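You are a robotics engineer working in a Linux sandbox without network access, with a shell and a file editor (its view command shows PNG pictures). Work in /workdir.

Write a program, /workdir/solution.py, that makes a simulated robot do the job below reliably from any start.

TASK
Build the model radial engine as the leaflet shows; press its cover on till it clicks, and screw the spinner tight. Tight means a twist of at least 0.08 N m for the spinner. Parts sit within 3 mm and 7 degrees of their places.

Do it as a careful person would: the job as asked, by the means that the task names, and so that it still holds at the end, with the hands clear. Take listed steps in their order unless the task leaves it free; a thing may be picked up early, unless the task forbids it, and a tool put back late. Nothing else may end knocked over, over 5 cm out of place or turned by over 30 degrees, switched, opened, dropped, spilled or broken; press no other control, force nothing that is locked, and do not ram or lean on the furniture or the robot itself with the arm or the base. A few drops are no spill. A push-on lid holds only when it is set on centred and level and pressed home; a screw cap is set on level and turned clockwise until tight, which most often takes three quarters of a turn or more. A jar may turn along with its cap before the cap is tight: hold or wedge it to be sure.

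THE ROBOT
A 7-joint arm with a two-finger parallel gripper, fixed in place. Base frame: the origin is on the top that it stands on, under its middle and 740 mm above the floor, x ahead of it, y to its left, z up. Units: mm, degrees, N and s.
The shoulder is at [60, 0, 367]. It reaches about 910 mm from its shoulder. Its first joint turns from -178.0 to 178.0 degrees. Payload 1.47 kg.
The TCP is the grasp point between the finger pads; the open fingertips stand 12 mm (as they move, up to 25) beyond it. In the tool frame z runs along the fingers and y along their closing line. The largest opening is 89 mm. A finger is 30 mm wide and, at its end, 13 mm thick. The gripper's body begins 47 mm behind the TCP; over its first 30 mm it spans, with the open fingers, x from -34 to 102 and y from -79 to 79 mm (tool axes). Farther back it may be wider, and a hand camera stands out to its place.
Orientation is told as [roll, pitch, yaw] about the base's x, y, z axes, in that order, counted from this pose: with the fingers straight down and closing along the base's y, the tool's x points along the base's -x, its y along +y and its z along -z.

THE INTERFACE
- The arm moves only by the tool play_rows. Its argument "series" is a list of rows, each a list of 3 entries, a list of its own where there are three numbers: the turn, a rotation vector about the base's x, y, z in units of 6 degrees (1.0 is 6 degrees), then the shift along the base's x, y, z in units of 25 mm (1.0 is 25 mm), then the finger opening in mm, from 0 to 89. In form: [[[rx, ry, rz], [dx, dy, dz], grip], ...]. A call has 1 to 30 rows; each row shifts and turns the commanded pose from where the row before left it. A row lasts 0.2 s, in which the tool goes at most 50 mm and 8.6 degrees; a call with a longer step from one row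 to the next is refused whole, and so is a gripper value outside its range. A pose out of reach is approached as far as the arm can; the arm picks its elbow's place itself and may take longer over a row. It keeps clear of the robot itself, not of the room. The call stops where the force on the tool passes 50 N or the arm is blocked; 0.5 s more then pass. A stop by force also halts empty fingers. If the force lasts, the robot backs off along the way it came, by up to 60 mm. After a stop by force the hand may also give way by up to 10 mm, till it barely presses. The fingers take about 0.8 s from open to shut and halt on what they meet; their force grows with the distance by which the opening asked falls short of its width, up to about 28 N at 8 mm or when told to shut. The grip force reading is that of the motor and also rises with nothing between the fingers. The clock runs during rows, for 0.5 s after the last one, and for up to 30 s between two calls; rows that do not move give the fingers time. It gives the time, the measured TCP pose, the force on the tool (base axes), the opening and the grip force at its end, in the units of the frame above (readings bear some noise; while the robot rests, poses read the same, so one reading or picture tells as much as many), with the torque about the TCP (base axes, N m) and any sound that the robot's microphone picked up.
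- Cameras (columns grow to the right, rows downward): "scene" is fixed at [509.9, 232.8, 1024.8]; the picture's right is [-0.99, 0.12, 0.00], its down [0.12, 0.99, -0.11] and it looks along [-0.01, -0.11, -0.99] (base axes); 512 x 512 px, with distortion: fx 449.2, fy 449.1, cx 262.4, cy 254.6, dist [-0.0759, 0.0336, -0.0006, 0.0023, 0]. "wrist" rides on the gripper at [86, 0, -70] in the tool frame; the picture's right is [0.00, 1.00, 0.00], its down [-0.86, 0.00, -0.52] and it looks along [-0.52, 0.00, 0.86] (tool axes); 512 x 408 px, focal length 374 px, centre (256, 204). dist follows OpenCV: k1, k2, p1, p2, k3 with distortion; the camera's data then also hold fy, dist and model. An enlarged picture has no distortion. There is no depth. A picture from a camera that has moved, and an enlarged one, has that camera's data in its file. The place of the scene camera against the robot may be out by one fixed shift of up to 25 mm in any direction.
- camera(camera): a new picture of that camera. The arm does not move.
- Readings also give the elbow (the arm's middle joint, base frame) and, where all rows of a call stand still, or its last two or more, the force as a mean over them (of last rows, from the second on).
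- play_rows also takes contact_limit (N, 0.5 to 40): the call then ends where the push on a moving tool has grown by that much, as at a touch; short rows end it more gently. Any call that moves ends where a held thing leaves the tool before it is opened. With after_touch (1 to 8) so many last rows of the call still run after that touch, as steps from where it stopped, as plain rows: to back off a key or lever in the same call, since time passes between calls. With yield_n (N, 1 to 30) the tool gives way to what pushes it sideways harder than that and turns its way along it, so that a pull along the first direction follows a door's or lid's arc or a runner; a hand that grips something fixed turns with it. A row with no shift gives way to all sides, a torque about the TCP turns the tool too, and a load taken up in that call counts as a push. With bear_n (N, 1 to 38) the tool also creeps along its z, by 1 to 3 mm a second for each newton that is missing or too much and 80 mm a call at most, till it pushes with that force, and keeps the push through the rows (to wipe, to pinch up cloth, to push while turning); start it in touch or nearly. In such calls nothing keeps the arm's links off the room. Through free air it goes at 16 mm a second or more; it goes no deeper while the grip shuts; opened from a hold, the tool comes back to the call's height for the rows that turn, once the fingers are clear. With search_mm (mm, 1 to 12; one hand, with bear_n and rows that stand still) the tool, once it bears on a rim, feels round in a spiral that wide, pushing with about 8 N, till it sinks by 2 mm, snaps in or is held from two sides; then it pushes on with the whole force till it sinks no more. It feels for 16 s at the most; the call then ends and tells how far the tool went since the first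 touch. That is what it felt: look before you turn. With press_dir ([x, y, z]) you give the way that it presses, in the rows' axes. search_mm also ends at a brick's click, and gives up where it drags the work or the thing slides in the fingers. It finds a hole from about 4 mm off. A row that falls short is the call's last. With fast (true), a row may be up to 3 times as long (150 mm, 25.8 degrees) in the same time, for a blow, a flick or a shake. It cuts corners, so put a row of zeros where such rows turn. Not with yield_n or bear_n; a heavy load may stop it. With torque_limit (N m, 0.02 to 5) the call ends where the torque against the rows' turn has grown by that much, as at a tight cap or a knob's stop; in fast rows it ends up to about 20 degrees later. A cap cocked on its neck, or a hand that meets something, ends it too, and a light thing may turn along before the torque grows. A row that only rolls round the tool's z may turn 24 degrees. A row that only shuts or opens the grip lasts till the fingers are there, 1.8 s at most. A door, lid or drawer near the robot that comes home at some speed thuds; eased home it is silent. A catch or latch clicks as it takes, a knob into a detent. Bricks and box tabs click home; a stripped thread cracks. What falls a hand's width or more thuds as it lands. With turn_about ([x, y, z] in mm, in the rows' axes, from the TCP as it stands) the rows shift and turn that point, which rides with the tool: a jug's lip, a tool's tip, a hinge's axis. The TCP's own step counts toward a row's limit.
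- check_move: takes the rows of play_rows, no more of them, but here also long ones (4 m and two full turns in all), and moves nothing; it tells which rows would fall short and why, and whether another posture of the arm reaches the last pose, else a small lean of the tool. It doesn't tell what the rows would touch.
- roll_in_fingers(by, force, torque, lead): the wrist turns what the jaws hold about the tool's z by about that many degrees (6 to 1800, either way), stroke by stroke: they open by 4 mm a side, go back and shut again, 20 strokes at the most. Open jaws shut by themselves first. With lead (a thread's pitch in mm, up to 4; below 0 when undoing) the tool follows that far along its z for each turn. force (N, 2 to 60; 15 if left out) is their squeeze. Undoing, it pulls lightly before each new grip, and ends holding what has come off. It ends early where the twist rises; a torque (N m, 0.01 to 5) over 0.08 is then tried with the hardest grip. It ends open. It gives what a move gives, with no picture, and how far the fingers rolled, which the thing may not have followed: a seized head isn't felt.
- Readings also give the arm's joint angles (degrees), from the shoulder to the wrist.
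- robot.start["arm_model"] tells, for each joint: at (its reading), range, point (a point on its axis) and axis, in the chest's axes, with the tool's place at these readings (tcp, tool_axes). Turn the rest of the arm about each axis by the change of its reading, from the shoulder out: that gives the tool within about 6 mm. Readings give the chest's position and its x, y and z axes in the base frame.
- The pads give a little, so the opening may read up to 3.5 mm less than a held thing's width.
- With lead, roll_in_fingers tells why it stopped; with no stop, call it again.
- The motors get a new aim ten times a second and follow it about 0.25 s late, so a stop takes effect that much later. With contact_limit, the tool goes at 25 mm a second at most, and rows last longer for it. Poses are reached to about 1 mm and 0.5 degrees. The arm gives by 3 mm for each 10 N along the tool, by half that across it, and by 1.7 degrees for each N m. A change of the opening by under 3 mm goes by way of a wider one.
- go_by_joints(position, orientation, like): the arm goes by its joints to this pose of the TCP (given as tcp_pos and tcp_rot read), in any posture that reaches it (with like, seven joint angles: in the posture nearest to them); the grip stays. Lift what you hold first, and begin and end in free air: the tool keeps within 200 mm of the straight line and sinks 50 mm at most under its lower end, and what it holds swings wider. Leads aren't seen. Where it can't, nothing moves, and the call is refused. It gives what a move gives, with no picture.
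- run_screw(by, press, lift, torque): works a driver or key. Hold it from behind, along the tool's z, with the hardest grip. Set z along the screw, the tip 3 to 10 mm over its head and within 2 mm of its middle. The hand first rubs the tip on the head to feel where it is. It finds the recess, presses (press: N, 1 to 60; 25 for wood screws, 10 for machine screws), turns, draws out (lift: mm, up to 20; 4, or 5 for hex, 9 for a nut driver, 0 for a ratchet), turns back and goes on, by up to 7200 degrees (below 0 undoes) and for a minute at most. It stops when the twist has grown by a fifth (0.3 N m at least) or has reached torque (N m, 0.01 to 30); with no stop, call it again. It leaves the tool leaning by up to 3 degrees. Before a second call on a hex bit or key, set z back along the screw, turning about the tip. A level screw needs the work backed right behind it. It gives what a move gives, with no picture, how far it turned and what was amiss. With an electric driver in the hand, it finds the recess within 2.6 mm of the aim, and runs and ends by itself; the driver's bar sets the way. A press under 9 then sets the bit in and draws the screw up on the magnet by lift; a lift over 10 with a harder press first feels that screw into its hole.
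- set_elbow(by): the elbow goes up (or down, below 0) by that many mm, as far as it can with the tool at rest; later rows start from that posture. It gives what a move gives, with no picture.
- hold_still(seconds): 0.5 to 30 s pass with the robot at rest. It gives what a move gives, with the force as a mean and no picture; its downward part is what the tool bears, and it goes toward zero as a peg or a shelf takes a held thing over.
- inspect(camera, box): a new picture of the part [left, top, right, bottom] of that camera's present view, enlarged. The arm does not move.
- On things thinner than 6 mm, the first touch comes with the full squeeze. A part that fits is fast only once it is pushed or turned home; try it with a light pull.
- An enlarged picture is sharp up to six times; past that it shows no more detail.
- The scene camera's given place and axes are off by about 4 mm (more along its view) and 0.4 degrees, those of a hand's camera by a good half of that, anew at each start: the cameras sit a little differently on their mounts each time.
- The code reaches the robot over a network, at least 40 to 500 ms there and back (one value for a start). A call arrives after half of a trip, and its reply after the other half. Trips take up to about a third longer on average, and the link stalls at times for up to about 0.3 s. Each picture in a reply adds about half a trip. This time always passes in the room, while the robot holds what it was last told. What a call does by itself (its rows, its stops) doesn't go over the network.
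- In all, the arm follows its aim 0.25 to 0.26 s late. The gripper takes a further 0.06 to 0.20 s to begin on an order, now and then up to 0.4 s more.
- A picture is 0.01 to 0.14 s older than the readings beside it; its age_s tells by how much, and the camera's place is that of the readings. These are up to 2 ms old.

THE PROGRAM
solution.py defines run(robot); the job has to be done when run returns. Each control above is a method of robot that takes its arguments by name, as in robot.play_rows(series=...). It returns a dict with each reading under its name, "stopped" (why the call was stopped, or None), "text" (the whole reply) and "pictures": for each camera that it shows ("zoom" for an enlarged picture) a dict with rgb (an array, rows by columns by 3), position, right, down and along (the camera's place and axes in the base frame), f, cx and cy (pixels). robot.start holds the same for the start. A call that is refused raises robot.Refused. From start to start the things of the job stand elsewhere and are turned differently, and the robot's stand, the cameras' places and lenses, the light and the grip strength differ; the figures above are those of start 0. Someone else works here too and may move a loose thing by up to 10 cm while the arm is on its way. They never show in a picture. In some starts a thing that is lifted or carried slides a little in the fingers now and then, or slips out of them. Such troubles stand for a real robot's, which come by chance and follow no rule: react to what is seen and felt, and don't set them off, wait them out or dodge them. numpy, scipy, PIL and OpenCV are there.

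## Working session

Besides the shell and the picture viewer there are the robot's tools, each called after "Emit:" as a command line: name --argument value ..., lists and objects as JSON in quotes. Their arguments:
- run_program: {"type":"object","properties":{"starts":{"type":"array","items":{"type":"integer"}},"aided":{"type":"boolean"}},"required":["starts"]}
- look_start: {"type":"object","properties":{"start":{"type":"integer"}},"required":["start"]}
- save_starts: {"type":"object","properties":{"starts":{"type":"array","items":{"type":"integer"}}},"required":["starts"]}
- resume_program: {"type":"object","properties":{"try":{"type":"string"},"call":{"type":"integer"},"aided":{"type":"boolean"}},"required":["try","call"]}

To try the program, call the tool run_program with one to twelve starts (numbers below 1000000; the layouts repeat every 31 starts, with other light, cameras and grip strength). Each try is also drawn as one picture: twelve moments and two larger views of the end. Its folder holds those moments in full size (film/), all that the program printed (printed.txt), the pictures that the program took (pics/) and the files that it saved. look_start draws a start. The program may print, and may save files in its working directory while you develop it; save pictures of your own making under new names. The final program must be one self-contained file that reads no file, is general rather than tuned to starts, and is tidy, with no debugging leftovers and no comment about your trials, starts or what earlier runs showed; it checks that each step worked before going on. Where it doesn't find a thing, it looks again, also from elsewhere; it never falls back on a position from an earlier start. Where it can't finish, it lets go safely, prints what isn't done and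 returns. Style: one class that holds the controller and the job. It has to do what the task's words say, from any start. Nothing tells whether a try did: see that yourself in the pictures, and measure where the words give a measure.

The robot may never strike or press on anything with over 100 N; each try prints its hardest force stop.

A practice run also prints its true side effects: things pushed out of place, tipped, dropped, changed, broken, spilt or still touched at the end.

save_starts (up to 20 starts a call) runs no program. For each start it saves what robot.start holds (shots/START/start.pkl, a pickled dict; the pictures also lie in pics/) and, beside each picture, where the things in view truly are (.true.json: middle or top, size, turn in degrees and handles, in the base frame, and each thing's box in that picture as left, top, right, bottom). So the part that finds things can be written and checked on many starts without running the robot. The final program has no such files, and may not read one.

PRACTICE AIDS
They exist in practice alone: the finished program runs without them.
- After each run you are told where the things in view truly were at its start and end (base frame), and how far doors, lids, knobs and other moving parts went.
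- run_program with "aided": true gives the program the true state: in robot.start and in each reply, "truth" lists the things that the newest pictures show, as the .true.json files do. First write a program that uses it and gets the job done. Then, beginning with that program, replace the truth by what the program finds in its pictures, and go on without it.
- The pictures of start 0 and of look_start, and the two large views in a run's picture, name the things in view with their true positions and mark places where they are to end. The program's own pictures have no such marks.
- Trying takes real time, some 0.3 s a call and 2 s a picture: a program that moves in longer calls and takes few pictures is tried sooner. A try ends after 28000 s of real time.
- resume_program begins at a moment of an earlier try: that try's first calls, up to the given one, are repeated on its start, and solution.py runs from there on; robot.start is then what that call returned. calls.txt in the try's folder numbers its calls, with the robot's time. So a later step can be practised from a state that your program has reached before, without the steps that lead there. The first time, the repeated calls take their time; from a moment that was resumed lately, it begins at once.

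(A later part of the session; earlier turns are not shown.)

```bash
cd /workdir && sed -n 1,400p src/m_job.py
```

```text
# ---------------------------------------------------------------- the job

ATTEMPTS = 30
TIGHT, PITCH = 0.12, 1.1  # the twist (N m) that the spinner is screwed to, and its thread


class EngineBuilder:
    def __init__(self, robot):
        self.robot = robot
        self.kit = build_kit()
        self.case = shape(crankcase_solids(), 2.5)
        self.arm = arm_of(robot.start)
        self.fastened = set()
        self.note(robot.start)
        self.aim, self.opening = self.hand, FULL_OPENING
        self.lens = robot.start["pictures"]["wrist"]
        self.mount = inverse(self.hand) @ camera_pose(self.lens)
        self.camera_error = np.zeros(6)
        self.desk = self.mat = self.engine = self.leaflet = self.posts = self.sights = None
        self.held = self.handled = self.refuge = None
        self.loose, self.built, self.doubted, self.surveys = [], [], [], 0
        self.tried, self.unreached = [], []

    # ---- moving

    def note(self, reply):
        self.reply, self.hand = reply, pose_of(reply["tcp_pos"], reply["tcp_rot"])
        if re.search("heard.*(snap|click)", reply["text"]) and self.handled is self.kit["cover"]:
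            self.fastened.add("cover")
        return reply

    def rows_through(self, poses):
        return [[(rotvec_between(a, b) / 6).tolist(), ((b - a)[:3, 3] / 25).tolist(), float(self.opening)]
                for a, b in zip([self.aim] + poses, poses)]

    def play(self, poses, **options):
        """Run the hand through the poses; gives the reason if it was stopped on the way."""
        for first in range(0, len(poses), 30):
            batch = poses[first:first + 30]
            reply = self.note(self.robot.play_rows(series=self.rows_through(batch), **options))
            reason = reply["stopped"] or ("out of reach" in reply["text"] and "out of reach")
            self.aim = self.hand if reason else batch[-1]
            if reason:
                return reason
        return None

    def glide(self, poses, **options):
        """A move through free air, ending at rest, where the arm's standing error is taken into account."""
        reason = self.play(poses + poses[-1:], **options)
        if reason:
            raise RuntimeError(f"the arm was stopped ({reason})")
        self.aim = nudged(self.aim, 0.75 * np.r_[(self.hand - self.aim)[:3, 3], rotvec_between(self.aim, self.hand)])

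    def steer(self, goal):
        """A short move that is corrected until the hand really stands at the goal."""
        for _ in range(3):
            self.glide(line(self.aim, goal, 5), contact_limit=6)
            if distance(self.hand[:3, 3], goal[:3, 3]) < 0.8:
                break

    def carried_points(self):
        points = hand_points(round(self.opening), round(min(self.opening + 10, FULL_OPENING)))
        return points if self.held is None else np.vstack([points, apply(self.held.pose, self.held.part.rough.points)])

    def route(self, goal):
        """Up, round the base no higher than it takes to clear everything, and down to the goal."""
        start, end = polar(self.aim), polar(goal)
        end[1] = start[1] + wrap(end[1] - start[1])
        way = np.linspace(start, end, 25)
        if distance(self.aim[:2, 3], goal[:2, 3]) > 8 or turn_between(self.aim, goal) > 8:
            hands, heights = np.array([from_polar(q) for q in way]), np.maximum(widened(self.heights(), 8), MAT_TOP + 22)
            needed = ndimage.maximum_filter1d(way[:, 2] + 25 - hand_clearance(heights, hands, self.carried_points()), 5)
            apart = np.linalg.norm(hands[:, None, :2, 3] - hands[:, :2, 3], axis=2)
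            way[:, 2] = np.maximum(way[:, 2], (needed - 0.5 * apart).max(1))
        stations = np.vstack([start, way, end])
        corners = [from_polar(q) for q in stations]
        marks = np.cumsum([0] + [max(distance(a[:3, 3], b[:3, 3]) / 36, turn_between(a, b) / 7.5) + 1e-6
                                 for a, b in zip(corners, corners[1:])])
        stops = np.r_[np.linspace(0, marks[-1], int(marks[-1]) + 2)[1:], max(marks[-1] - 0.2, 0.8 * marks[-1])]
        stops = stops if self.held is None else np.r_[stops, marks[-2]]
        return [from_polar([np.interp(stop, marks, column) for column in stations.T]) for stop in np.sort(stops)]

    def in_reach(self, route, then):
        chosen = [route[k] for k in np.unique(np.linspace(0, len(route) - 1, 30 - len(then)).round().astype(int))] + list(then)
        return "fall short" not in self.robot.check_move(series=self.rows_through(chosen))["text"]

    def narrow(self):
        """Whether the elbow would meet the wall behind the leaflet if it swung out."""
        return apply(inverse(self.desk), SHOULDER)[0] + ELBOW_SWING + ELBOW_RADIUS > WALL_X

    def strain(self, hands):
        """The arm's strain, which is infinite also where the elbow may swing into the wall or the hand has failed to go."""
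        barred = self.narrow() & (unfolding(hands) < FOLDED) | resembles(hands, self.unreached, 40)
        return np.where(barred, np.inf, strain(hands))

    def elbow_room(self, poses):
        """How far the elbow would stay from the wall on the way through the poses."""
        path = apply(inverse(self.desk), elbow_path(self.arm, self.reply["joint angles"], poses))
        return WALL_X - ELBOW_RADIUS - path[:, 0].max()

    def travel(self, goal, then=()):
        """Go to a goal from which the arm can also go on to the poses in then; false if it is out of reach.
        With a part in the fingers, the way down to it ends at any touch."""
        twist = max(abs(self.reply["joint angles"][2]), abs(self.reply["joint angles"][4]))
        route = self.route(goal)
        if self.narrow() and unfolding(np.array([*route, *then])).min() < min(FOLDED, unfolding(self.aim)) - 6:
            return False
        cramped = self.elbow_room([*route, *then]) < 60
        if cramped or (twist > 65 and self.held is None) or not self.in_reach(route, then):
            if twist < 12 and not cramped:
                return False
            self.set_posture(goal)
            route = self.route(goal)
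            if self.elbow_room([*route, *then]) < 25 or not self.in_reach(route, then):
                return False
        descent = [pose for pose in route if self.held is not None and distance(pose[:2, 3], goal[:2, 3]) < 0.1][1:]
        self.glide(route[:len(route) - len(descent)])
        self.play(descent, contact_limit=4)
        return True

    def rise(self, height, most, **options):
        self.play(line(self.aim, shift(Z * np.clip(height - self.aim[2, 3], 0, most)) @ self.aim, 20), **options)

    def set_posture(self, goal):
        """Go by the joints to a place high over the goal, so that the elbow ends up on top and the wrist untwisted."""
        def high_over(pose):
            radius, bearing, *_, spin = polar(pose)
            return np.array([np.clip(radius, 360, 520), bearing, 340, 0, 0, spin])

        self.rise(260, 70)
        self.glide(line(self.aim, from_polar(high_over(self.aim)), 30))
        place = high_over(goal)
        pose = from_polar(place)
        orientation = Rotation.from_matrix((pose @ FINGERS_DOWN)[:3, :3]).as_euler("xyz", degrees=True)
        with contextlib.suppress(self.robot.Refused):
            self.note(self.robot.go_by_joints(position=pose[:3, 3].tolist(), orientation=orientation.tolist(),
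                                              like=[place[1], -10, 0, 125, 0, 55, 180 - place[5]]))
            self.aim = pose

    # ---- what is where

    def due(self):
        """The names of the parts that are still to be built in, in their order."""
        built = [item.part.name for item in self.built]
        return [name for k, name in enumerate(ORDER) if ORDER[:k].count(name) >= built.count(name)]

    def assembly(self, without=None):
        """The engine as far as it is built, as (pose, shape) pairs."""
        parts = [(self.engine @ item.pose, item.part.model) for item in self.built if item is not without]
        return [(self.engine, self.case)] + parts

    def fixtures(self):
        return self.assembly() + [(self.mat, FRAME), (self.leaflet, LEAFLET)]

    def heights(self, *without):
        loose = [(item.pose, item.part.model) for item in self.loose if all(item is not other for other in without)]
        return height_map([(self.mat, MAT), (self.mat, RAILS), (self.desk, WALL)] + self.fixtures() + loose)

    def room(self, *items):
        """Height maps with and without some loose parts, widened by some margins."""
        return Record(all=margin_maps(self.heights()), rest=margin_maps(self.heights(*items)), strain=self.strain, seating={})

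    # ---- looking

    def photo(self, box, others=()):
        """An enlarged picture from the hand's camera; the fingers and the (pose, shape) pairs in others may hide things."""
        picture = self.robot.inspect(camera="wrist", box=[int(v) for v in box])["pictures"]["zoom"]
        return screened(make_view(picture, self.camera_error, finger_faces(self.hand, self.reply["width"])), others)

    def close_up(self, centre, radius, others=()):
        """An enlarged picture of the ball round centre."""
        local = apply(inverse(self.hand @ self.mount), centre)
        size = np.array(self.lens["rgb"].shape[1::-1])
        middle = local[:2] / local[2] * self.lens["f"] + (self.lens["cx"], self.lens["cy"])
        span = size * np.clip(2 * radius * self.lens["f"] / local[2] / size[1], 1 / 6, 1)
        corner = np.clip(middle - span / 2, 0, size - span)
        return self.photo(np.r_[corner, corner + span], others)

    def sighting(self, target, way, slant, reach, above=10.0):
        """The hand's pose with the camera at reach from target, on its side toward the heading way,
        slant degrees off the vertical; the target shows that many degrees above the picture's middle."""
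        ray = self.mount[:3, :3] @ apply(turn(X * above), Z)
        pitch = np.degrees(np.arctan2(-ray[0], ray[2])) - slant
        hand = turn(Z * (way + 180)) @ turn(Y * pitch) @ FINGERS_DOWN
        return shift(target - apply(hand, self.mount[:3, 3] + ray * reach)) @ hand

    def overhead(self, frame, reach):
        return self.sighting(apply(frame, Z * CASE_TOP), heading(frame[:3, 3] - SHOULDER), 5, reach)

    def measure_case(self, frame, attempt):
        """Find the crankcase near the mat's frame, and with it the hand camera's place on its mount; gives the match."""
        centre = apply(frame, Z * CASE_TOP)
        bearing = heading(centre - SHOULDER) + (0, 15, -15)[attempt]
        view = self.close_up(centre, 125 + 35 * attempt)
        guesses = [frame @ turn(Z * (quarter + off)) for quarter in range(0, 360, 90) for off in range(-6, 7, 3)]
        poses = search(self.case, guesses, [view], centre, 50 + 30 * attempt, 1.5)
        self.engine, _ = best_of(fit(self.case, pose, [view], prior=(pose, UPRIGHT)) for pose in poses)
        self.desk, self.mat, self.leaflet = self.engine, self.engine, self.engine @ shift(200, 0, -MAT_TOP)
        centre, pictures = apply(self.engine, Z * CASE_TOP), [view.picture]
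        for way, slant, reach in ((-100, 30, 200), (-30, 40, 170), (30, 10, 190), (100, 30, 220)):
            if self.travel(self.sighting(centre, bearing + way, slant, reach)):
                pictures.append(self.close_up(centre, 68).picture)
        pose, error = rough_mounting(self.case, self.engine, centre, pictures)
        self.engine, self.camera_error, match = calibrate(self.case, pose, error, pictures)
        self.desk = self.mat = self.engine
        return match

    def find_engine(self):
        """Find the mat, then the crankcase on it, and choose two viewpoints for watching over the work."""
        size = self.robot.start["pictures"]["scene"]["rgb"].shape[1::-1]
        views = [make_view(self.robot.inspect(camera="scene", box=[0, 0, *size])["pictures"]["zoom"])]
        for attempt in range(3):
            frame = find_mat(views)
            overhead = self.overhead(frame, 330 + 50 * attempt)
            self.set_posture(overhead)
            self.glide(line(self.aim, overhead, 30))
            views.append(make_view(self.robot.camera(camera="wrist")["pictures"]["wrist"]))
            if self.measure_case(frame, attempt) > 0.3:
                centre = apply(self.engine, Z * 50)
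                self.posts = [self.sighting(centre, heading(centre - SHOULDER) + way, 22, 290, 6) for way in (-60, 60)]
                self.sights = self.look_at_engine()[0]
                return
        raise RuntimeError("the crankcase is not found")

    def look_at_engine(self, centre=None, radius=0):
        """Pictures of the whole engine from its two viewpoints, and enlarged ones of the ball round centre."""
        wholes, details, self.opening = [None, None], [], FULL_OPENING
        for k in np.argsort([turn_between(self.aim, post) for post in self.posts]):
            if not self.travel(self.posts[k]):
                raise RuntimeError("the engine's viewpoint is out of reach")
            wholes[k] = self.close_up(apply(self.engine, Z * 50), 105)
            details += [self.close_up(centre, radius, self.assembly())] if radius else []
        self.refit_engine(wholes)
        for view in wholes:
            view.engine = self.engine
        return wholes, details

    def survey(self):
        """Look over the mat and the table round it, strip by strip, for the leaflet and the parts still to be built in."""
        along = self.mat[:3, 1] * np.sign(self.mat[:3, 1] @ (self.mat[:3, 3] - SHOULDER))
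        across, further = ((25, 0), (25, 0), (90, 45), (-20, -30))[self.surveys % 4]
        self.rise(200, 70)
        views, self.opening, self.surveys = [], FULL_OPENING, self.surveys + 1
        for strip, slant in ((-1, 20), (0, 3), (1, -5)):
            target = apply(self.mat, X * across) + along * (255 * strip + further)
            self.travel(self.sighting(target, heading(along), slant, 440))
            views += [self.photo((left, 0, left + 351, 280)) for left in (0, 161)]
        self.follow_mat(views)
        plan = make_plan(views, self.mat)
        if (leaflet := find_leaflet(plan, self.mat)) is not None:
            self.leaflet = leaflet
        due = self.due()
        wanted = [(part, due.count(name)) for name, part in self.kit.items() if name in due]
        found = find_parts(views, plan, self.mat, self.fixtures() + [(np.eye(4), STAND)], wanted, self.doubted)
        for item in self.loose:
            if (sum(other.part is item.part for other in found) < due.count(item.part.name)
                    and all(distance(item.middle, other.middle) > 15 for other in found)):
                item.studied = False
                found.append(item)
        self.loose = found

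    def follow_mat(self, views):
        """If views from high up show that the mat has been moved, find the engine in its new place."""
        frame = find_mat(views)
        yaw = wrap(heading(frame[:3, 0]) - heading(self.mat[:3, 0]), 180)
        if distance(frame[:3, 3], self.mat[:3, 3]) > 12 or abs(yaw) > 4.5:
            self.refit_engine(views, shift(frame[:3, 3] - self.mat[:3, 3]) @ self.mat @ turn(Z * yaw))

    def look_for_mat(self):
        self.refuge = None
        self.rise(200, 120)
        self.travel(self.overhead(self.mat, 400))
        self.follow_mat([self.photo((0, 0, 512, 408))])

    def forget(self, item):
        self.loose = [other for other in self.loose if other is not item]

    def viewpoints(self, target, reach):
        """Two hand poses from which the camera sees target from well apart."""
        heights, points, bearing = widened(self.heights(), 8), self.carried_points(), heading(target - SHOULDER)
        options = []
        for way, slant, above in itertools.product(range(-150, 151, 30), (-40, -25, -10, 5, 20, 35, 48, 60), (10, -3)):
            hand = self.sighting(target, bearing + way, slant, reach, above)
            ray = unit(apply(hand, self.mount[:3, 3]) - target)
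            cost = strain(hand) + (slant / 50) ** 2 + 0.2 * (above < 0) + 10 * (unfolding(hand) < FOLDED)
            if (cost < np.inf and hand_clearance(heights, hand, points) > 25
                    and clearance(heights, target + ray * np.arange(35, reach, 4)[:, None], True) > 0):
                options.append(Record(cost=cost, hand=hand, ray=ray))
        if len(options) < 2:
            raise RuntimeError("there is no clear view")

        def joint_cost(pair):
            a, b = pair
            return a.cost + b.cost + turn_between(a.hand, b.hand) / 150 + max(30 - angle(a.ray, b.ray), 0) / 4

        pair = min(itertools.combinations(sorted(options, key=lambda option: option.cost)[:40], 2), key=joint_cost)
        return sorted((option.hand for option in pair), key=lambda hand: turn_between(self.aim, hand))

    def look_round(self, centre, radius):
        """Enlarged pictures of a place from two sides."""
        views, self.opening = [], FULL_OPENING
        for hand in self.viewpoints(centre, max(185, 3.2 * radius)):
            if self.travel(hand):
                views.append(self.close_up(centre, radius + 14, self.assembly()))
        if not views:
            raise RuntimeError("no view is in reach")
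        return views

    def study(self, item):
        """Measure a loose part; false if it is not there."""
        part = item.part
        item.views = self.look_round(item.middle, part.radius)
        yaw = heading(item.pose[:3, 0]) if part.name in ("cylinder", "propeller") else None
        pose, match = likeliest(part, lying_fits(part, item.middle, item.views, self.mat, yaw, 15, 3), item.views, self.mat)
        if match < 1.3 * part.match or self.handled is part:
            fits = [(pose, match + 0.03)] + tumbled_fits(part, item.middle, item.views, 18)
            pose, match = likeliest(part, fits, item.views, self.mat)
            match -= 0.03 * (pose is fits[0][0])
        doubts = sum(distance(item.middle, place) < 14 for place in self.doubted)
        item.studied = match > part.match * 0.85 ** min(doubts, 2) and mat_share(part.model, pose, item.views[0]) < 0.3
        if item.studied:
            item.pose = shift(Z * np.clip(sunk(part, pose, self.mat), 0, 1.5)) @ pose
            item.middle = apply(item.pose, part.middle)
        return item.studied

    def search_engine(self, part):
        """Look for a part that has come to lie on the engine, where that has changed since the last step."""
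        wholes, heights = self.look_at_engine()[0], height_map([(self.mat, MAT), (self.mat, FRAME)] + self.assembly())
        changes, support = [changed(now, before) for now, before in zip(wholes, self.sights)], widened(heights, 2)
        for place in lumps(part, wholes, changes, heights):
            views = self.look_round(place, part.radius + 6)
            fits = [(pose, match, agreement(part, pose, wholes, changes, self.assembly()))
                    for pose, match in tumbled_fits(part, place, views, max(12, part.radius / 3))
                    if clearance(support, apply(pose, part.model.points)) < 2.5 and mat_share(part.model, pose, views[0]) < 0.3]
            pose, match, agreed = max(fits, key=lambda entry: entry[1] + 0.4 * entry[2], default=(None, 0, 0))
            if match > 0.85 * part.match and agreed > 0.5:
                middle = apply(pose, part.middle)
                self.loose = [item for item in self.loose if distance(item.middle, middle) > 15]
                if not self.accept(part, pose, wholes):
                    self.loose.append(Record(part=part, pose=pose, middle=middle, views=views, studied=True))
                return

    # ---- handling

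    def set_fingers(self, opening, rows=1):
        self.opening = float(np.clip(opening, 0, FULL_OPENING))
        self.play([self.aim] * rows)

    def seats(self, part):
        """Poses (with a cost) in which a part may be let go in the engine."""
        cover = next((item.pose for item in self.built if item.part.name == "cover"), np.eye(4))
        if part.name == "cylinder":
            places = [turn(Z * 360 * k / 7) @ shift(50.6, 0, SEAT_HEIGHT[part.name]) for k in range(7)]
        elif part.name == "small gear":
            places = [shift(apply(cover, level(120 * k) * PIN_CIRCLE) * (1, 1, 0) + Z * COVER_TOP) for k in range(3)]
        else:
            places = [shift(Z * SEAT_HEIGHT[part.name]) @ turn(Z * 90 * (part.period == 180))]
        taken = [item.pose[:3, 3] for item in self.built if item.part is part]
        places = [place for place in places if all(distance(place[:3, 3], other) > 8 for other in taken)]
        drops = {"large gear": (0, 3, 6, 9, 11), "hub plate": (0, 1.3)}.get(part.name, (0,))
        poses, costs = zip(*[(self.engine @ place @ shift(Z * drop) @ spin, drop / 20)
                             for place in places for spin in part.turns for drop in drops])
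        return Record(poses=np.array(poses), costs=np.array(costs))

    def go_in(self, item, pick):
        """From the place where it waits, take the hand in to the part; gives the pose that it aimed at."""
        part, self.refuge, item.studied = item.part, pick.hover, False
        view = self.close_up(item.middle, part.radius + 10, self.assembly())
        match = fit(part.model, item.pose, [view], (0.6, 0.3, 0.15), (item.pose, np.diag([1, 1, 30, 3, 3, 0.3])))[1]
        if match < 0.13 and pick.grasp is not None:
            raise RuntimeError(f"the {part.name} is not where it was")
        seen = fit(part.model, item.pose, item.views + [view], (0.4, 0.2, 0.15), (item.pose, np.diag([0, 0, 0, 1, 1, 1])))[0]
        hand = seen @ inverse(item.pose) @ pick.hand
        self.glide(line(self.aim, hand @ shift(-Z * 22), 5), contact_limit=6)
        near = hand @ shift(-Z * 6)
        stopped = self.play(line(self.aim, near, 4) + line(near, hand, 2) + [hand], contact_limit=6)
        if stopped and distance(self.hand[:3, 3], hand[:3, 3]) > 2.5:
            raise RuntimeError(f"the fingers met something at the {part.name}")
        if stopped:
            self.play([shift(Z * 0.7) @ self.hand])
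        return hand

    def pick_up(self, item, pick):
        """Go in round the part, close and lift."""
        hand = self.go_in(item, pick)
        self.set_fingers(pick.width - 10, 2)
        if not -4.5 < self.reply["width"] - pick.width < 3:
            self.set_fingers(pick.opening, 2)
            raise RuntimeError(f"the fingers missed the {item.part.name}")
        slide = apply(inverse(self.hand), hand[:3, 3]) * (1, 0, 1)
        self.held, self.handled = Record(part=item.part, pose=shift(slide) @ inverse(pick.grasp), width=pick.width), item.part
        self.forget(item)
        raised = shift(Z * pick.lift) @ hand
        self.glide(line(self.aim, raised, 4) + line(raised, pick.hover, 12))
        self.refuge = None

    def push(self, item, plan):
        """Set the shut fingers down behind a part and push it along."""
        start = self.go_in(item, plan.pick)
        self.play(line(self.aim, shift(plan.step) @ start, 4), contact_limit=4)
```

```bash
cd /workdir && sed -n 400,760p src/m_job.py
```

```text
        self.play(line(self.aim, shift(plan.step) @ start, 4), contact_limit=4)
        moved_by = shift((self.hand - start)[:3, 3] * (1, 1, 0))
        item.pose, item.middle, self.refuge = moved_by @ item.pose, apply(moved_by, item.middle), None
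        free = shift(-unit(plan.step) * 4) @ moved_by
        self.glide(line(self.aim, free @ start, 4) + line(free @ start, free @ plan.pick.hover, 8))

    def holding(self):
        return -4.5 < self.reply["width"] - self.held.width < 3

    def measure_held(self):
        """Find from a picture how the part sits in the fingers; true if it has slid."""
        held = self.held
        if not self.holding():
            raise RuntimeError(f"the {held.part.name} is not in the fingers")
        expected = self.hand @ held.pose
        view = self.close_up(apply(expected, held.part.middle), held.part.radius + 6, self.assembly())
        lever = apply(self.hand, Z * (fingertip(held.width) - 5)) - expected[:3, 3]
        to_pads = np.kron(np.eye(2), self.hand[:3, :3].T) @ np.block([[np.eye(3), np.radians(np.cross(np.eye(3), lever).T)],
                                                                      [np.zeros((3, 3)), np.eye(3)]])
        stiff, slack, rolling = (to_pads.T @ np.diag(belief) @ to_pads for belief in
                                 ((1, 3, 100, 30, 30, 1), (0.2, 3, 0.5, 3, 0.05, 1), (0.5, 3, 10, 0.1, 3, 1)))
        trials = [(expected, FINE, stiff), (expected, (2.5, 1.5) + FINE, slack)]
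        if held.part.radius > 30:
            trials += [(shift(-Z * 6) @ expected, (1.5,) + FINE, slack)]
        if held.part.period in (120, 180) and distance(expected[:2, 3], self.hand[:2, 3]) < 25:
            trials += [(expected @ turn(Z * yaw), FINE, slack) for yaw in (-12, -8, -4, 4, 8, 12)]
        if held.part.name == "cylinder" and held.width < 22:
            trials += [(expected @ turn(X * roll, Z * 10), FINE, rolling) for roll in (-14, -7, 7, 14)]
        poses = [fit(held.part.model, guess, [view], sigmas, (guess, belief))[0] for guess, sigmas, belief in trials]
        pose = max(poses, key=lambda pose: evidence(held.part.model, pose, [view]) * (1.12 if pose is poses[0] else 1))
        held.pose = inverse(self.hand) @ pose
        slide = distance(apply(pose, held.part.middle), apply(expected, held.part.middle))
        return slide > 2.5 or angle(pose[:3, 2], expected[:3, 2]) > 5

    def refit_engine(self, views, elsewhere=None):
        """The crankcase has some play in its frame, and the mat may slide: measure where it stands now, which may also
        be near the pose elsewhere. Gives the match."""
        cover = [(item.pose, item.part.model) for item in self.built if item.part.name == "cover"]
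        rigid, belief = joined([(np.eye(4), self.case)] + cover), UPRIGHT + np.diag([2, 2, 0, 0, 0, 2])
        carried = [] if self.held is None else [(self.hand @ self.held.pose, self.held.part.model)]

        def fitted(guess, *sigmas):
            covering = [(guess @ item.pose, item.part.model) for item in self.built if item.part.name != "cover"]
            return fit(rigid, guess, [screened(view, covering + carried) for view in views], *sigmas, prior=(guess, belief))

        pose, match = fitted(self.engine, FINE)
        if elsewhere is not None or (match < 0.22 and len(views) > 1):
            near = self.engine if elsewhere is None else elsewhere
            whole = joined([(np.eye(4), self.case)] + [(item.pose, item.part.rough) for item in self.built])
            poses = search(whole, [near @ turn(Z * yaw) for yaw in range(-6, 7, 2)], views, apply(near, Z * 40), 20, 1.0, 2)
            pose, match = best_of([(pose, 1.2 * match), *map(fitted, poses)])
        self.engine, motion = pose, pose @ inverse(self.mat)
        if distance(pose[:3, 3], self.mat[:3, 3]) > 4 or turn_between(pose, self.mat) > 3:
            for item in self.loose:
                if off_mat(apply(inverse(self.mat), item.middle)) < 0:
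                    item.pose, item.middle, item.studied = motion @ item.pose, apply(motion, item.middle), False
            self.mat, self.posts = pose, [motion @ post for post in self.posts]
        return match

    def shortfall(self, target):
        return (self.hand @ self.held.pose)[2, 3] - target[2, 3]

    def lower_onto(self, target, entry, slack=2.0):
        """Lower the held part, slowly where it enters (at that height) and arrives. Where it is held up, press lightly and
        move the way it is pushed; if it rests on a ledge, lift it and try again beside. Gives how far it stopped short."""
        aside, stalls, held_up = np.zeros(3), 0, False

        def hand(short):
            return shift(aside + Z * short) @ target @ inverse(self.held.pose)

        for _ in range(24):
            before = self.shortfall(target)
            on_ledge = before > 5
            if held_up:
                self.play(([hand(before + 1.5)] * 2 if stalls and on_ledge else []) + [hand(before - 2.3)] * 3)
                force = np.array(self.reply.get("mean force", self.reply["ft_force"]))
                push = force * (1, 1, 0) * (np.linalg.norm(force[:2]) > 0.8)
                held_up = force[2] > 2.5 or self.shortfall(target) < 3
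                stalls = stalls + 1 if held_up and self.shortfall(target) > before - 0.8 else 0
                aside += 0.17 * push
                if stalls and on_ledge:
                    aside += 0.6 * (unit(push) if push.any() else level(137.5 * stalls))
            else:
                poses = [self.aim]
                for short, step in ((entry - target[2, 3] - 8, 1.5), (3, 3), (-0.8, 1.5)):
                    if -1 < short < (poses[-1] @ self.held.pose)[2, 3] - target[2, 3]:
                        poses += line(poses[-1], hand(short), step)
                self.play(poses[1:], contact_limit=6)
                held_up = True
            if self.shortfall(target) < (slack if stalls else 0.9) or stalls > (5 if on_ledge else 3) or not self.holding():
                break
        return self.shortfall(target)

    def let_go(self):
        """Open the fingers and take them straight up, clear of the part."""
        self.play([self.hand])
        self.set_fingers(self.held.width + RELEASE, 2)
        self.held = self.refuge = None
        free, clear = (shift(Z * rise) @ self.aim for rise in (12, max(45, MAT_TOP + SHAFT_TOP + 32 - self.aim[2, 3])))
        self.play(line(self.aim, free, 4) + line(free, clear, 15))

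    def carry(self, above, berth):
        """Take the held part to the pose above its berth."""
        grasp = inverse(self.held.pose)
        if not self.travel(above @ grasp, [berth @ grasp]):
            self.unreached.append(berth @ grasp)
            raise RuntimeError(f"the place for the {self.held.part.name} is out of reach")

    def stage(self, plan):
        """Set the held part down on the mat, to take it anew."""
        part, berth = self.held.part, plan.berth
        self.carry(shift(Z * 20) @ berth, berth)
        self.measure_held()
        if self.lower_onto(berth, berth[2, 3] + 8, 10) > 18:
            self.unreached.append(berth @ inverse(self.held.pose))
            self.look_for_mat()
            raise RuntimeError(f"the {part.name} cannot be set down there")
        self.let_go()
        self.loose.append(Record(part=part, pose=plan.settled, middle=apply(plan.settled, part.middle), studied=False))

    def build_in(self, berth):
        """Take the held part to its seat, push it home and let go."""
        part, seat = self.held.part, inverse(self.engine) @ berth
        entry = MAT_TOP + ENTRY_HEIGHT.get(part.name, SHAFT_TOP)

        def above(gap):
            return shift(Z * (entry + gap - berth[2, 3])) @ self.engine @ seat @ inverse(self.held.pose)

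        self.carry(above(9) @ self.held.pose, berth)
        for attempt in range(6):
            self.refuge = above(9)
            slid, seated = self.measure_held(), berth @ inverse(self.held.pose)
            if slid and (strain(seated) == np.inf or hand_clearance(self.heights(), seated, self.carried_points()[:600]) < -1):
                raise RuntimeError(f"the {part.name} has slid in the fingers")
            if self.refit_engine([self.close_up(apply(self.engine, Z * 60), 62)]) < 0.15:
                self.look_for_mat()
                raise RuntimeError("the crankcase is not where it was")
            aside = shift(level(90 * attempt) * 0.8 * (attempt > 1))
            self.steer(aside @ above(4))
            short = self.lower_onto(aside @ self.engine @ seat, entry)
            if short < (9 if part.name in ("cover", "spinner") else 3) and (part.name != "cover" or self.press_cover()):
                break
            self.glide(line(self.aim, above(9), 4))
        else:
            raise RuntimeError(f"the {part.name} does not go in")
        if part.name == "spinner":
            self.screw_spinner()
        self.let_go()
        self.check_seat(part, shift(Z * (SEAT_HEIGHT[part.name] - seat[2, 3])) @ seat)

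    def press_cover(self):
        """Press the cover home, harder and harder; true when it has clicked."""
        for _ in range(14):
            self.play([shift(-Z * 1.2) @ self.aim])
            if self.reply["ft_force"][2] > (12 if "cover" in self.fastened else 38):
                break
        return "cover" in self.fastened

    def roll(self, degrees):
        """Turn the spinner on its thread; gives how far the fingers rolled."""
        torque, lead = (TIGHT, PITCH) if degrees > 0 else (2.5 * TIGHT, -PITCH)
        self.note(self.robot.roll_in_fingers(by=degrees, force=15, torque=torque, lead=lead))
        self.aim = self.hand
        return abs(self.reply.get("fingers rolled", degrees))

    def screw_spinner(self):
        """Take the spinner along its axis and turn it until it is tight; undo it if it binds too early."""
        height = (self.hand @ self.held.pose)[2, 3] + 2.5 + fingertip(self.held.width)
        coaxial = shift(*self.engine[:2, 3], height) @ turn(Z * (heading(self.hand[:3, 1]) - 90)) @ FINGERS_DOWN
        if distance(coaxial[:2, 3], self.hand[:2, 3]) > 1.2 or angle(self.hand[:3, 2], -Z) > 1.5:
            self.play([self.hand])
            self.set_fingers(self.held.width + 10, 2)
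            self.glide(line(self.aim, shift(Z * 8) @ self.aim, 4) + line(shift(Z * 8) @ self.aim, shift(Z * 8) @ coaxial, 4))
            self.steer(coaxial)
        self.refuge, rolled = shift(Z * 40) @ self.hand, 0
        for _ in range(5):
            rolled += self.roll(720)
            if "rose to the torque" in self.reply["text"] and rolled > 400:
                self.fastened.add("spinner")
                return
            if "rose to the torque" in self.reply["text"]:
                break
        self.roll(-min(rolled + 180, 1800))
        self.set_fingers(self.held.width + 10, 2)
        raise RuntimeError("the spinner is not tight")

    def accept(self, part, pose, wholes):
        """Count a part that was seen in that pose as built in if it sits in a free seat, or is fast already."""
        seats = self.seats(part)
        seat = min(seats.poses[seats.costs == 0], key=lambda seat: np.abs(apply(seat - pose, 30 * np.eye(3))).sum())
        sits = (distance(apply(pose, part.middle), apply(seat, part.middle)) < 2.4 and angle(pose[:3, 2], Z) < 5.5
                and (not part.period or angle(pose[:3, 0], seat[:3, 0]) < 5.5))
        if part.name != self.due()[0] or not (part.name in self.fastened if part.name in ("cover", "spinner") else sits):
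            return False
        if part.name == "cover":
            seat = seat @ turn(Z * heading((inverse(seat) @ pose)[:3, 0]))
        self.built.append(Record(part=part, pose=inverse(self.engine) @ seat))
        self.loose = [item for item in self.loose if item.part.name in self.due()]
        self.sights, self.handled = wholes, None
        return True

    def check_seat(self, part, seat):
        """Look at a part that was just let go in the engine."""
        wholes, views = self.look_at_engine(apply(self.engine @ seat, part.middle), part.radius + 12)
        guesses = [shift(Z * rise) @ self.engine @ seat for rise in (0, 3, 6, 9)]
        guesses += [guesses[0] @ turn(Z * yaw) for yaw in (-18, -12, -6, 6, 12, 18) if part.period in (120, 180)]
        belief = np.diag([3, 3, 0.1, 0.3, 0.3, 0.05])
        pose, match = best_of(fit(part.model, guess, views, prior=(guess, belief)) for guess in guesses)
        if not ((match > 0.6 * part.match or part.name in self.fastened) and self.accept(part, pose, wholes)):
            raise RuntimeError(f"the {part.name} does not sit in its place")

    def roll_call(self):
        """Take a closer look at any part that no longer shows in its seat, and strike it off if it is gone."""
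        for item in self.built[:-1]:
            pose, views = self.engine @ item.pose, [screened(view, self.assembly(item)) for view in self.sights]
            match = fit(item.part.model, pose, views, FINE, (pose, np.diag([3, 3, 3, 1, 1, 1])))[1]
            if 0 < match < 0.65 * item.part.match and item.part.name not in self.fastened:
                self.built = [other for other in self.built if other is not item]
                try:
                    self.check_seat(item.part, item.pose)
                except RuntimeError as trouble:
                    print(f"{trouble}; looking for it")
                    self.survey()

    # ---- the order of work

    def options(self, part):
        """Loose parts, each with a way to plan for it: any on the engine, then those of that kind, then their neighbours."""
        for item in self.loose:
            if distance(item.middle[:2], self.engine[:2, 3]) < 70:
                yield item, plans_for if item.part is part else staging_plans
        items = [item for item in self.loose if item.part is part]
        items.sort(key=lambda item: (item.pose[2, 2] < 0.9, abs(polar(item.pose)[0] - 480)))
        for planner in (plans_for, skewed_plans, push_plans):
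            yield from ((item, planner) for item in items)
        for item in items:
            yield from ((other, staging_plans) for other in self.neighbours(item)[:3])

    def neighbours(self, item):
        """The loose parts near one, first those that stand where the hand would have to go to take it."""
        pick = next(picks(item.part, item.pose, self.room(*self.loose)), None)
        hand = np.zeros((0, 3)) if pick is None else apply(pick.hand, hand_points(round(pick.width), round(pick.opening)))
        space = cKDTree(np.vstack([hand, item.middle]))

        def gap(other):
            return space.query(apply(other.pose, other.part.rough.points))[0].min()

        return sorted((other for other in self.loose if other is not item and gap(other) < (40 if pick else 90)), key=gap)

    def reach_for(self, part):
        """Measure a loose part, plan for it and go to it."""
        for item, planner in self.options(part):
            if not item.studied and not self.study(item):
                self.doubted.append(item.middle)
                self.forget(item)
                raise RuntimeError(f"the {item.part.name} is not where it was")
            plans = planner(item.part, item.pose, self.seats(item.part), self.room(item), self.mat)
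            fresh = (plan for plan in plans if not resembles(plan.pick.hand, self.tried, 7))
            for plan in itertools.islice(fresh, 6):
                pick, self.opening = plan.pick, plan.pick.opening
                self.tried.append(pick.hand)
                raised = shift(Z * pick.lift) @ pick.hand
                if self.travel(pick.hover, [pick.hand, raised, *line(raised, pick.hover, 20)]):
                    return item, plan
        self.tried, self.unreached = [], []
        raise RuntimeError(f"no {part.name} can be taken")

    def put_down(self):
        """Set the held part down on the mat, however it sits in the fingers."""
        part, room = self.held.part, self.room()
        pick = Record(grasp=inverse(self.held.pose), width=self.held.width, cost=0.0)
        plans = set_downs(part, pick, lyings_of(part, self.hand @ self.held.pose, room, self.mat), room)
        plan = min(plans, key=lambda plan: plan.cost, default=None)
        if plan is None:
            raise RuntimeError(f"there is no room to put the {part.name} down")
        self.stage(plan)

    def free_hand(self):
        """Back off from where the hand is at work, and put down whatever is still between the fingers."""
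        if self.refuge is not None:
            self.play(line(self.aim, self.refuge, 6))
            self.refuge = None
        if self.held is not None and self.reply["width"] > self.opening + 3:
            self.held.width = self.reply["width"]
            self.put_down()
            return True
        self.held = None
        return False

    def recover(self):
        """After a step that failed: free the hand, or else look at everything anew."""
        if not self.free_hand():
            self.survey()
            if self.handled is not None:
                self.search_engine(self.handled)

    def step(self, part):
        """One move toward building in a part: a push, a change of grasp on the mat, or the way to its seat."""
        item, plan = self.reach_for(part)
        if plan.action == "push":
            self.push(item, plan)
            return
        self.pick_up(item, plan.pick)
        if plan.action == "seat":
            self.build_in(plan.berth)
        else:
            self.stage(plan)

    def fetch(self, name):
        """Build in one part of that name."""
        self.tried, self.unreached, failed, count = [], [], False, len(self.built)
        for _ in range(ATTEMPTS):
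            try:
                if failed:
                    self.recover()
                else:
                    self.step(self.kit[name])
                failed = False
            except Exception as trouble:
                print(f"{trouble}; trying again")
                failed = self.held is not None or not failed
            if len(self.built) > count:
                return
        raise RuntimeError(f"the {name} could not be built in")

    def give_up(self, trouble):
        """Say what is left undone, let go of anything held and take the hand clear."""
        print(f"Stopped: {trouble}. Not built in: {', '.join(self.due())}.")
        try:
            self.free_hand()
        except (RuntimeError, self.robot.Refused):
            if self.held is not None:
                self.play(line(self.aim, shift(-Z * self.aim[2, 3]) @ self.aim, 3), contact_limit=4)
                self.let_go()
        self.rise(220, 120, contact_limit=6)

    def build(self):
        try:
            self.find_engine()
            self.survey()
            while self.due():
                self.roll_call()
                self.fetch(self.due()[0])
            print("The engine is built, its cover has clicked and its spinner is tight.")
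        except Exception as trouble:
            self.give_up(trouble)


def run(robot):
    EngineBuilder(robot).build()
```

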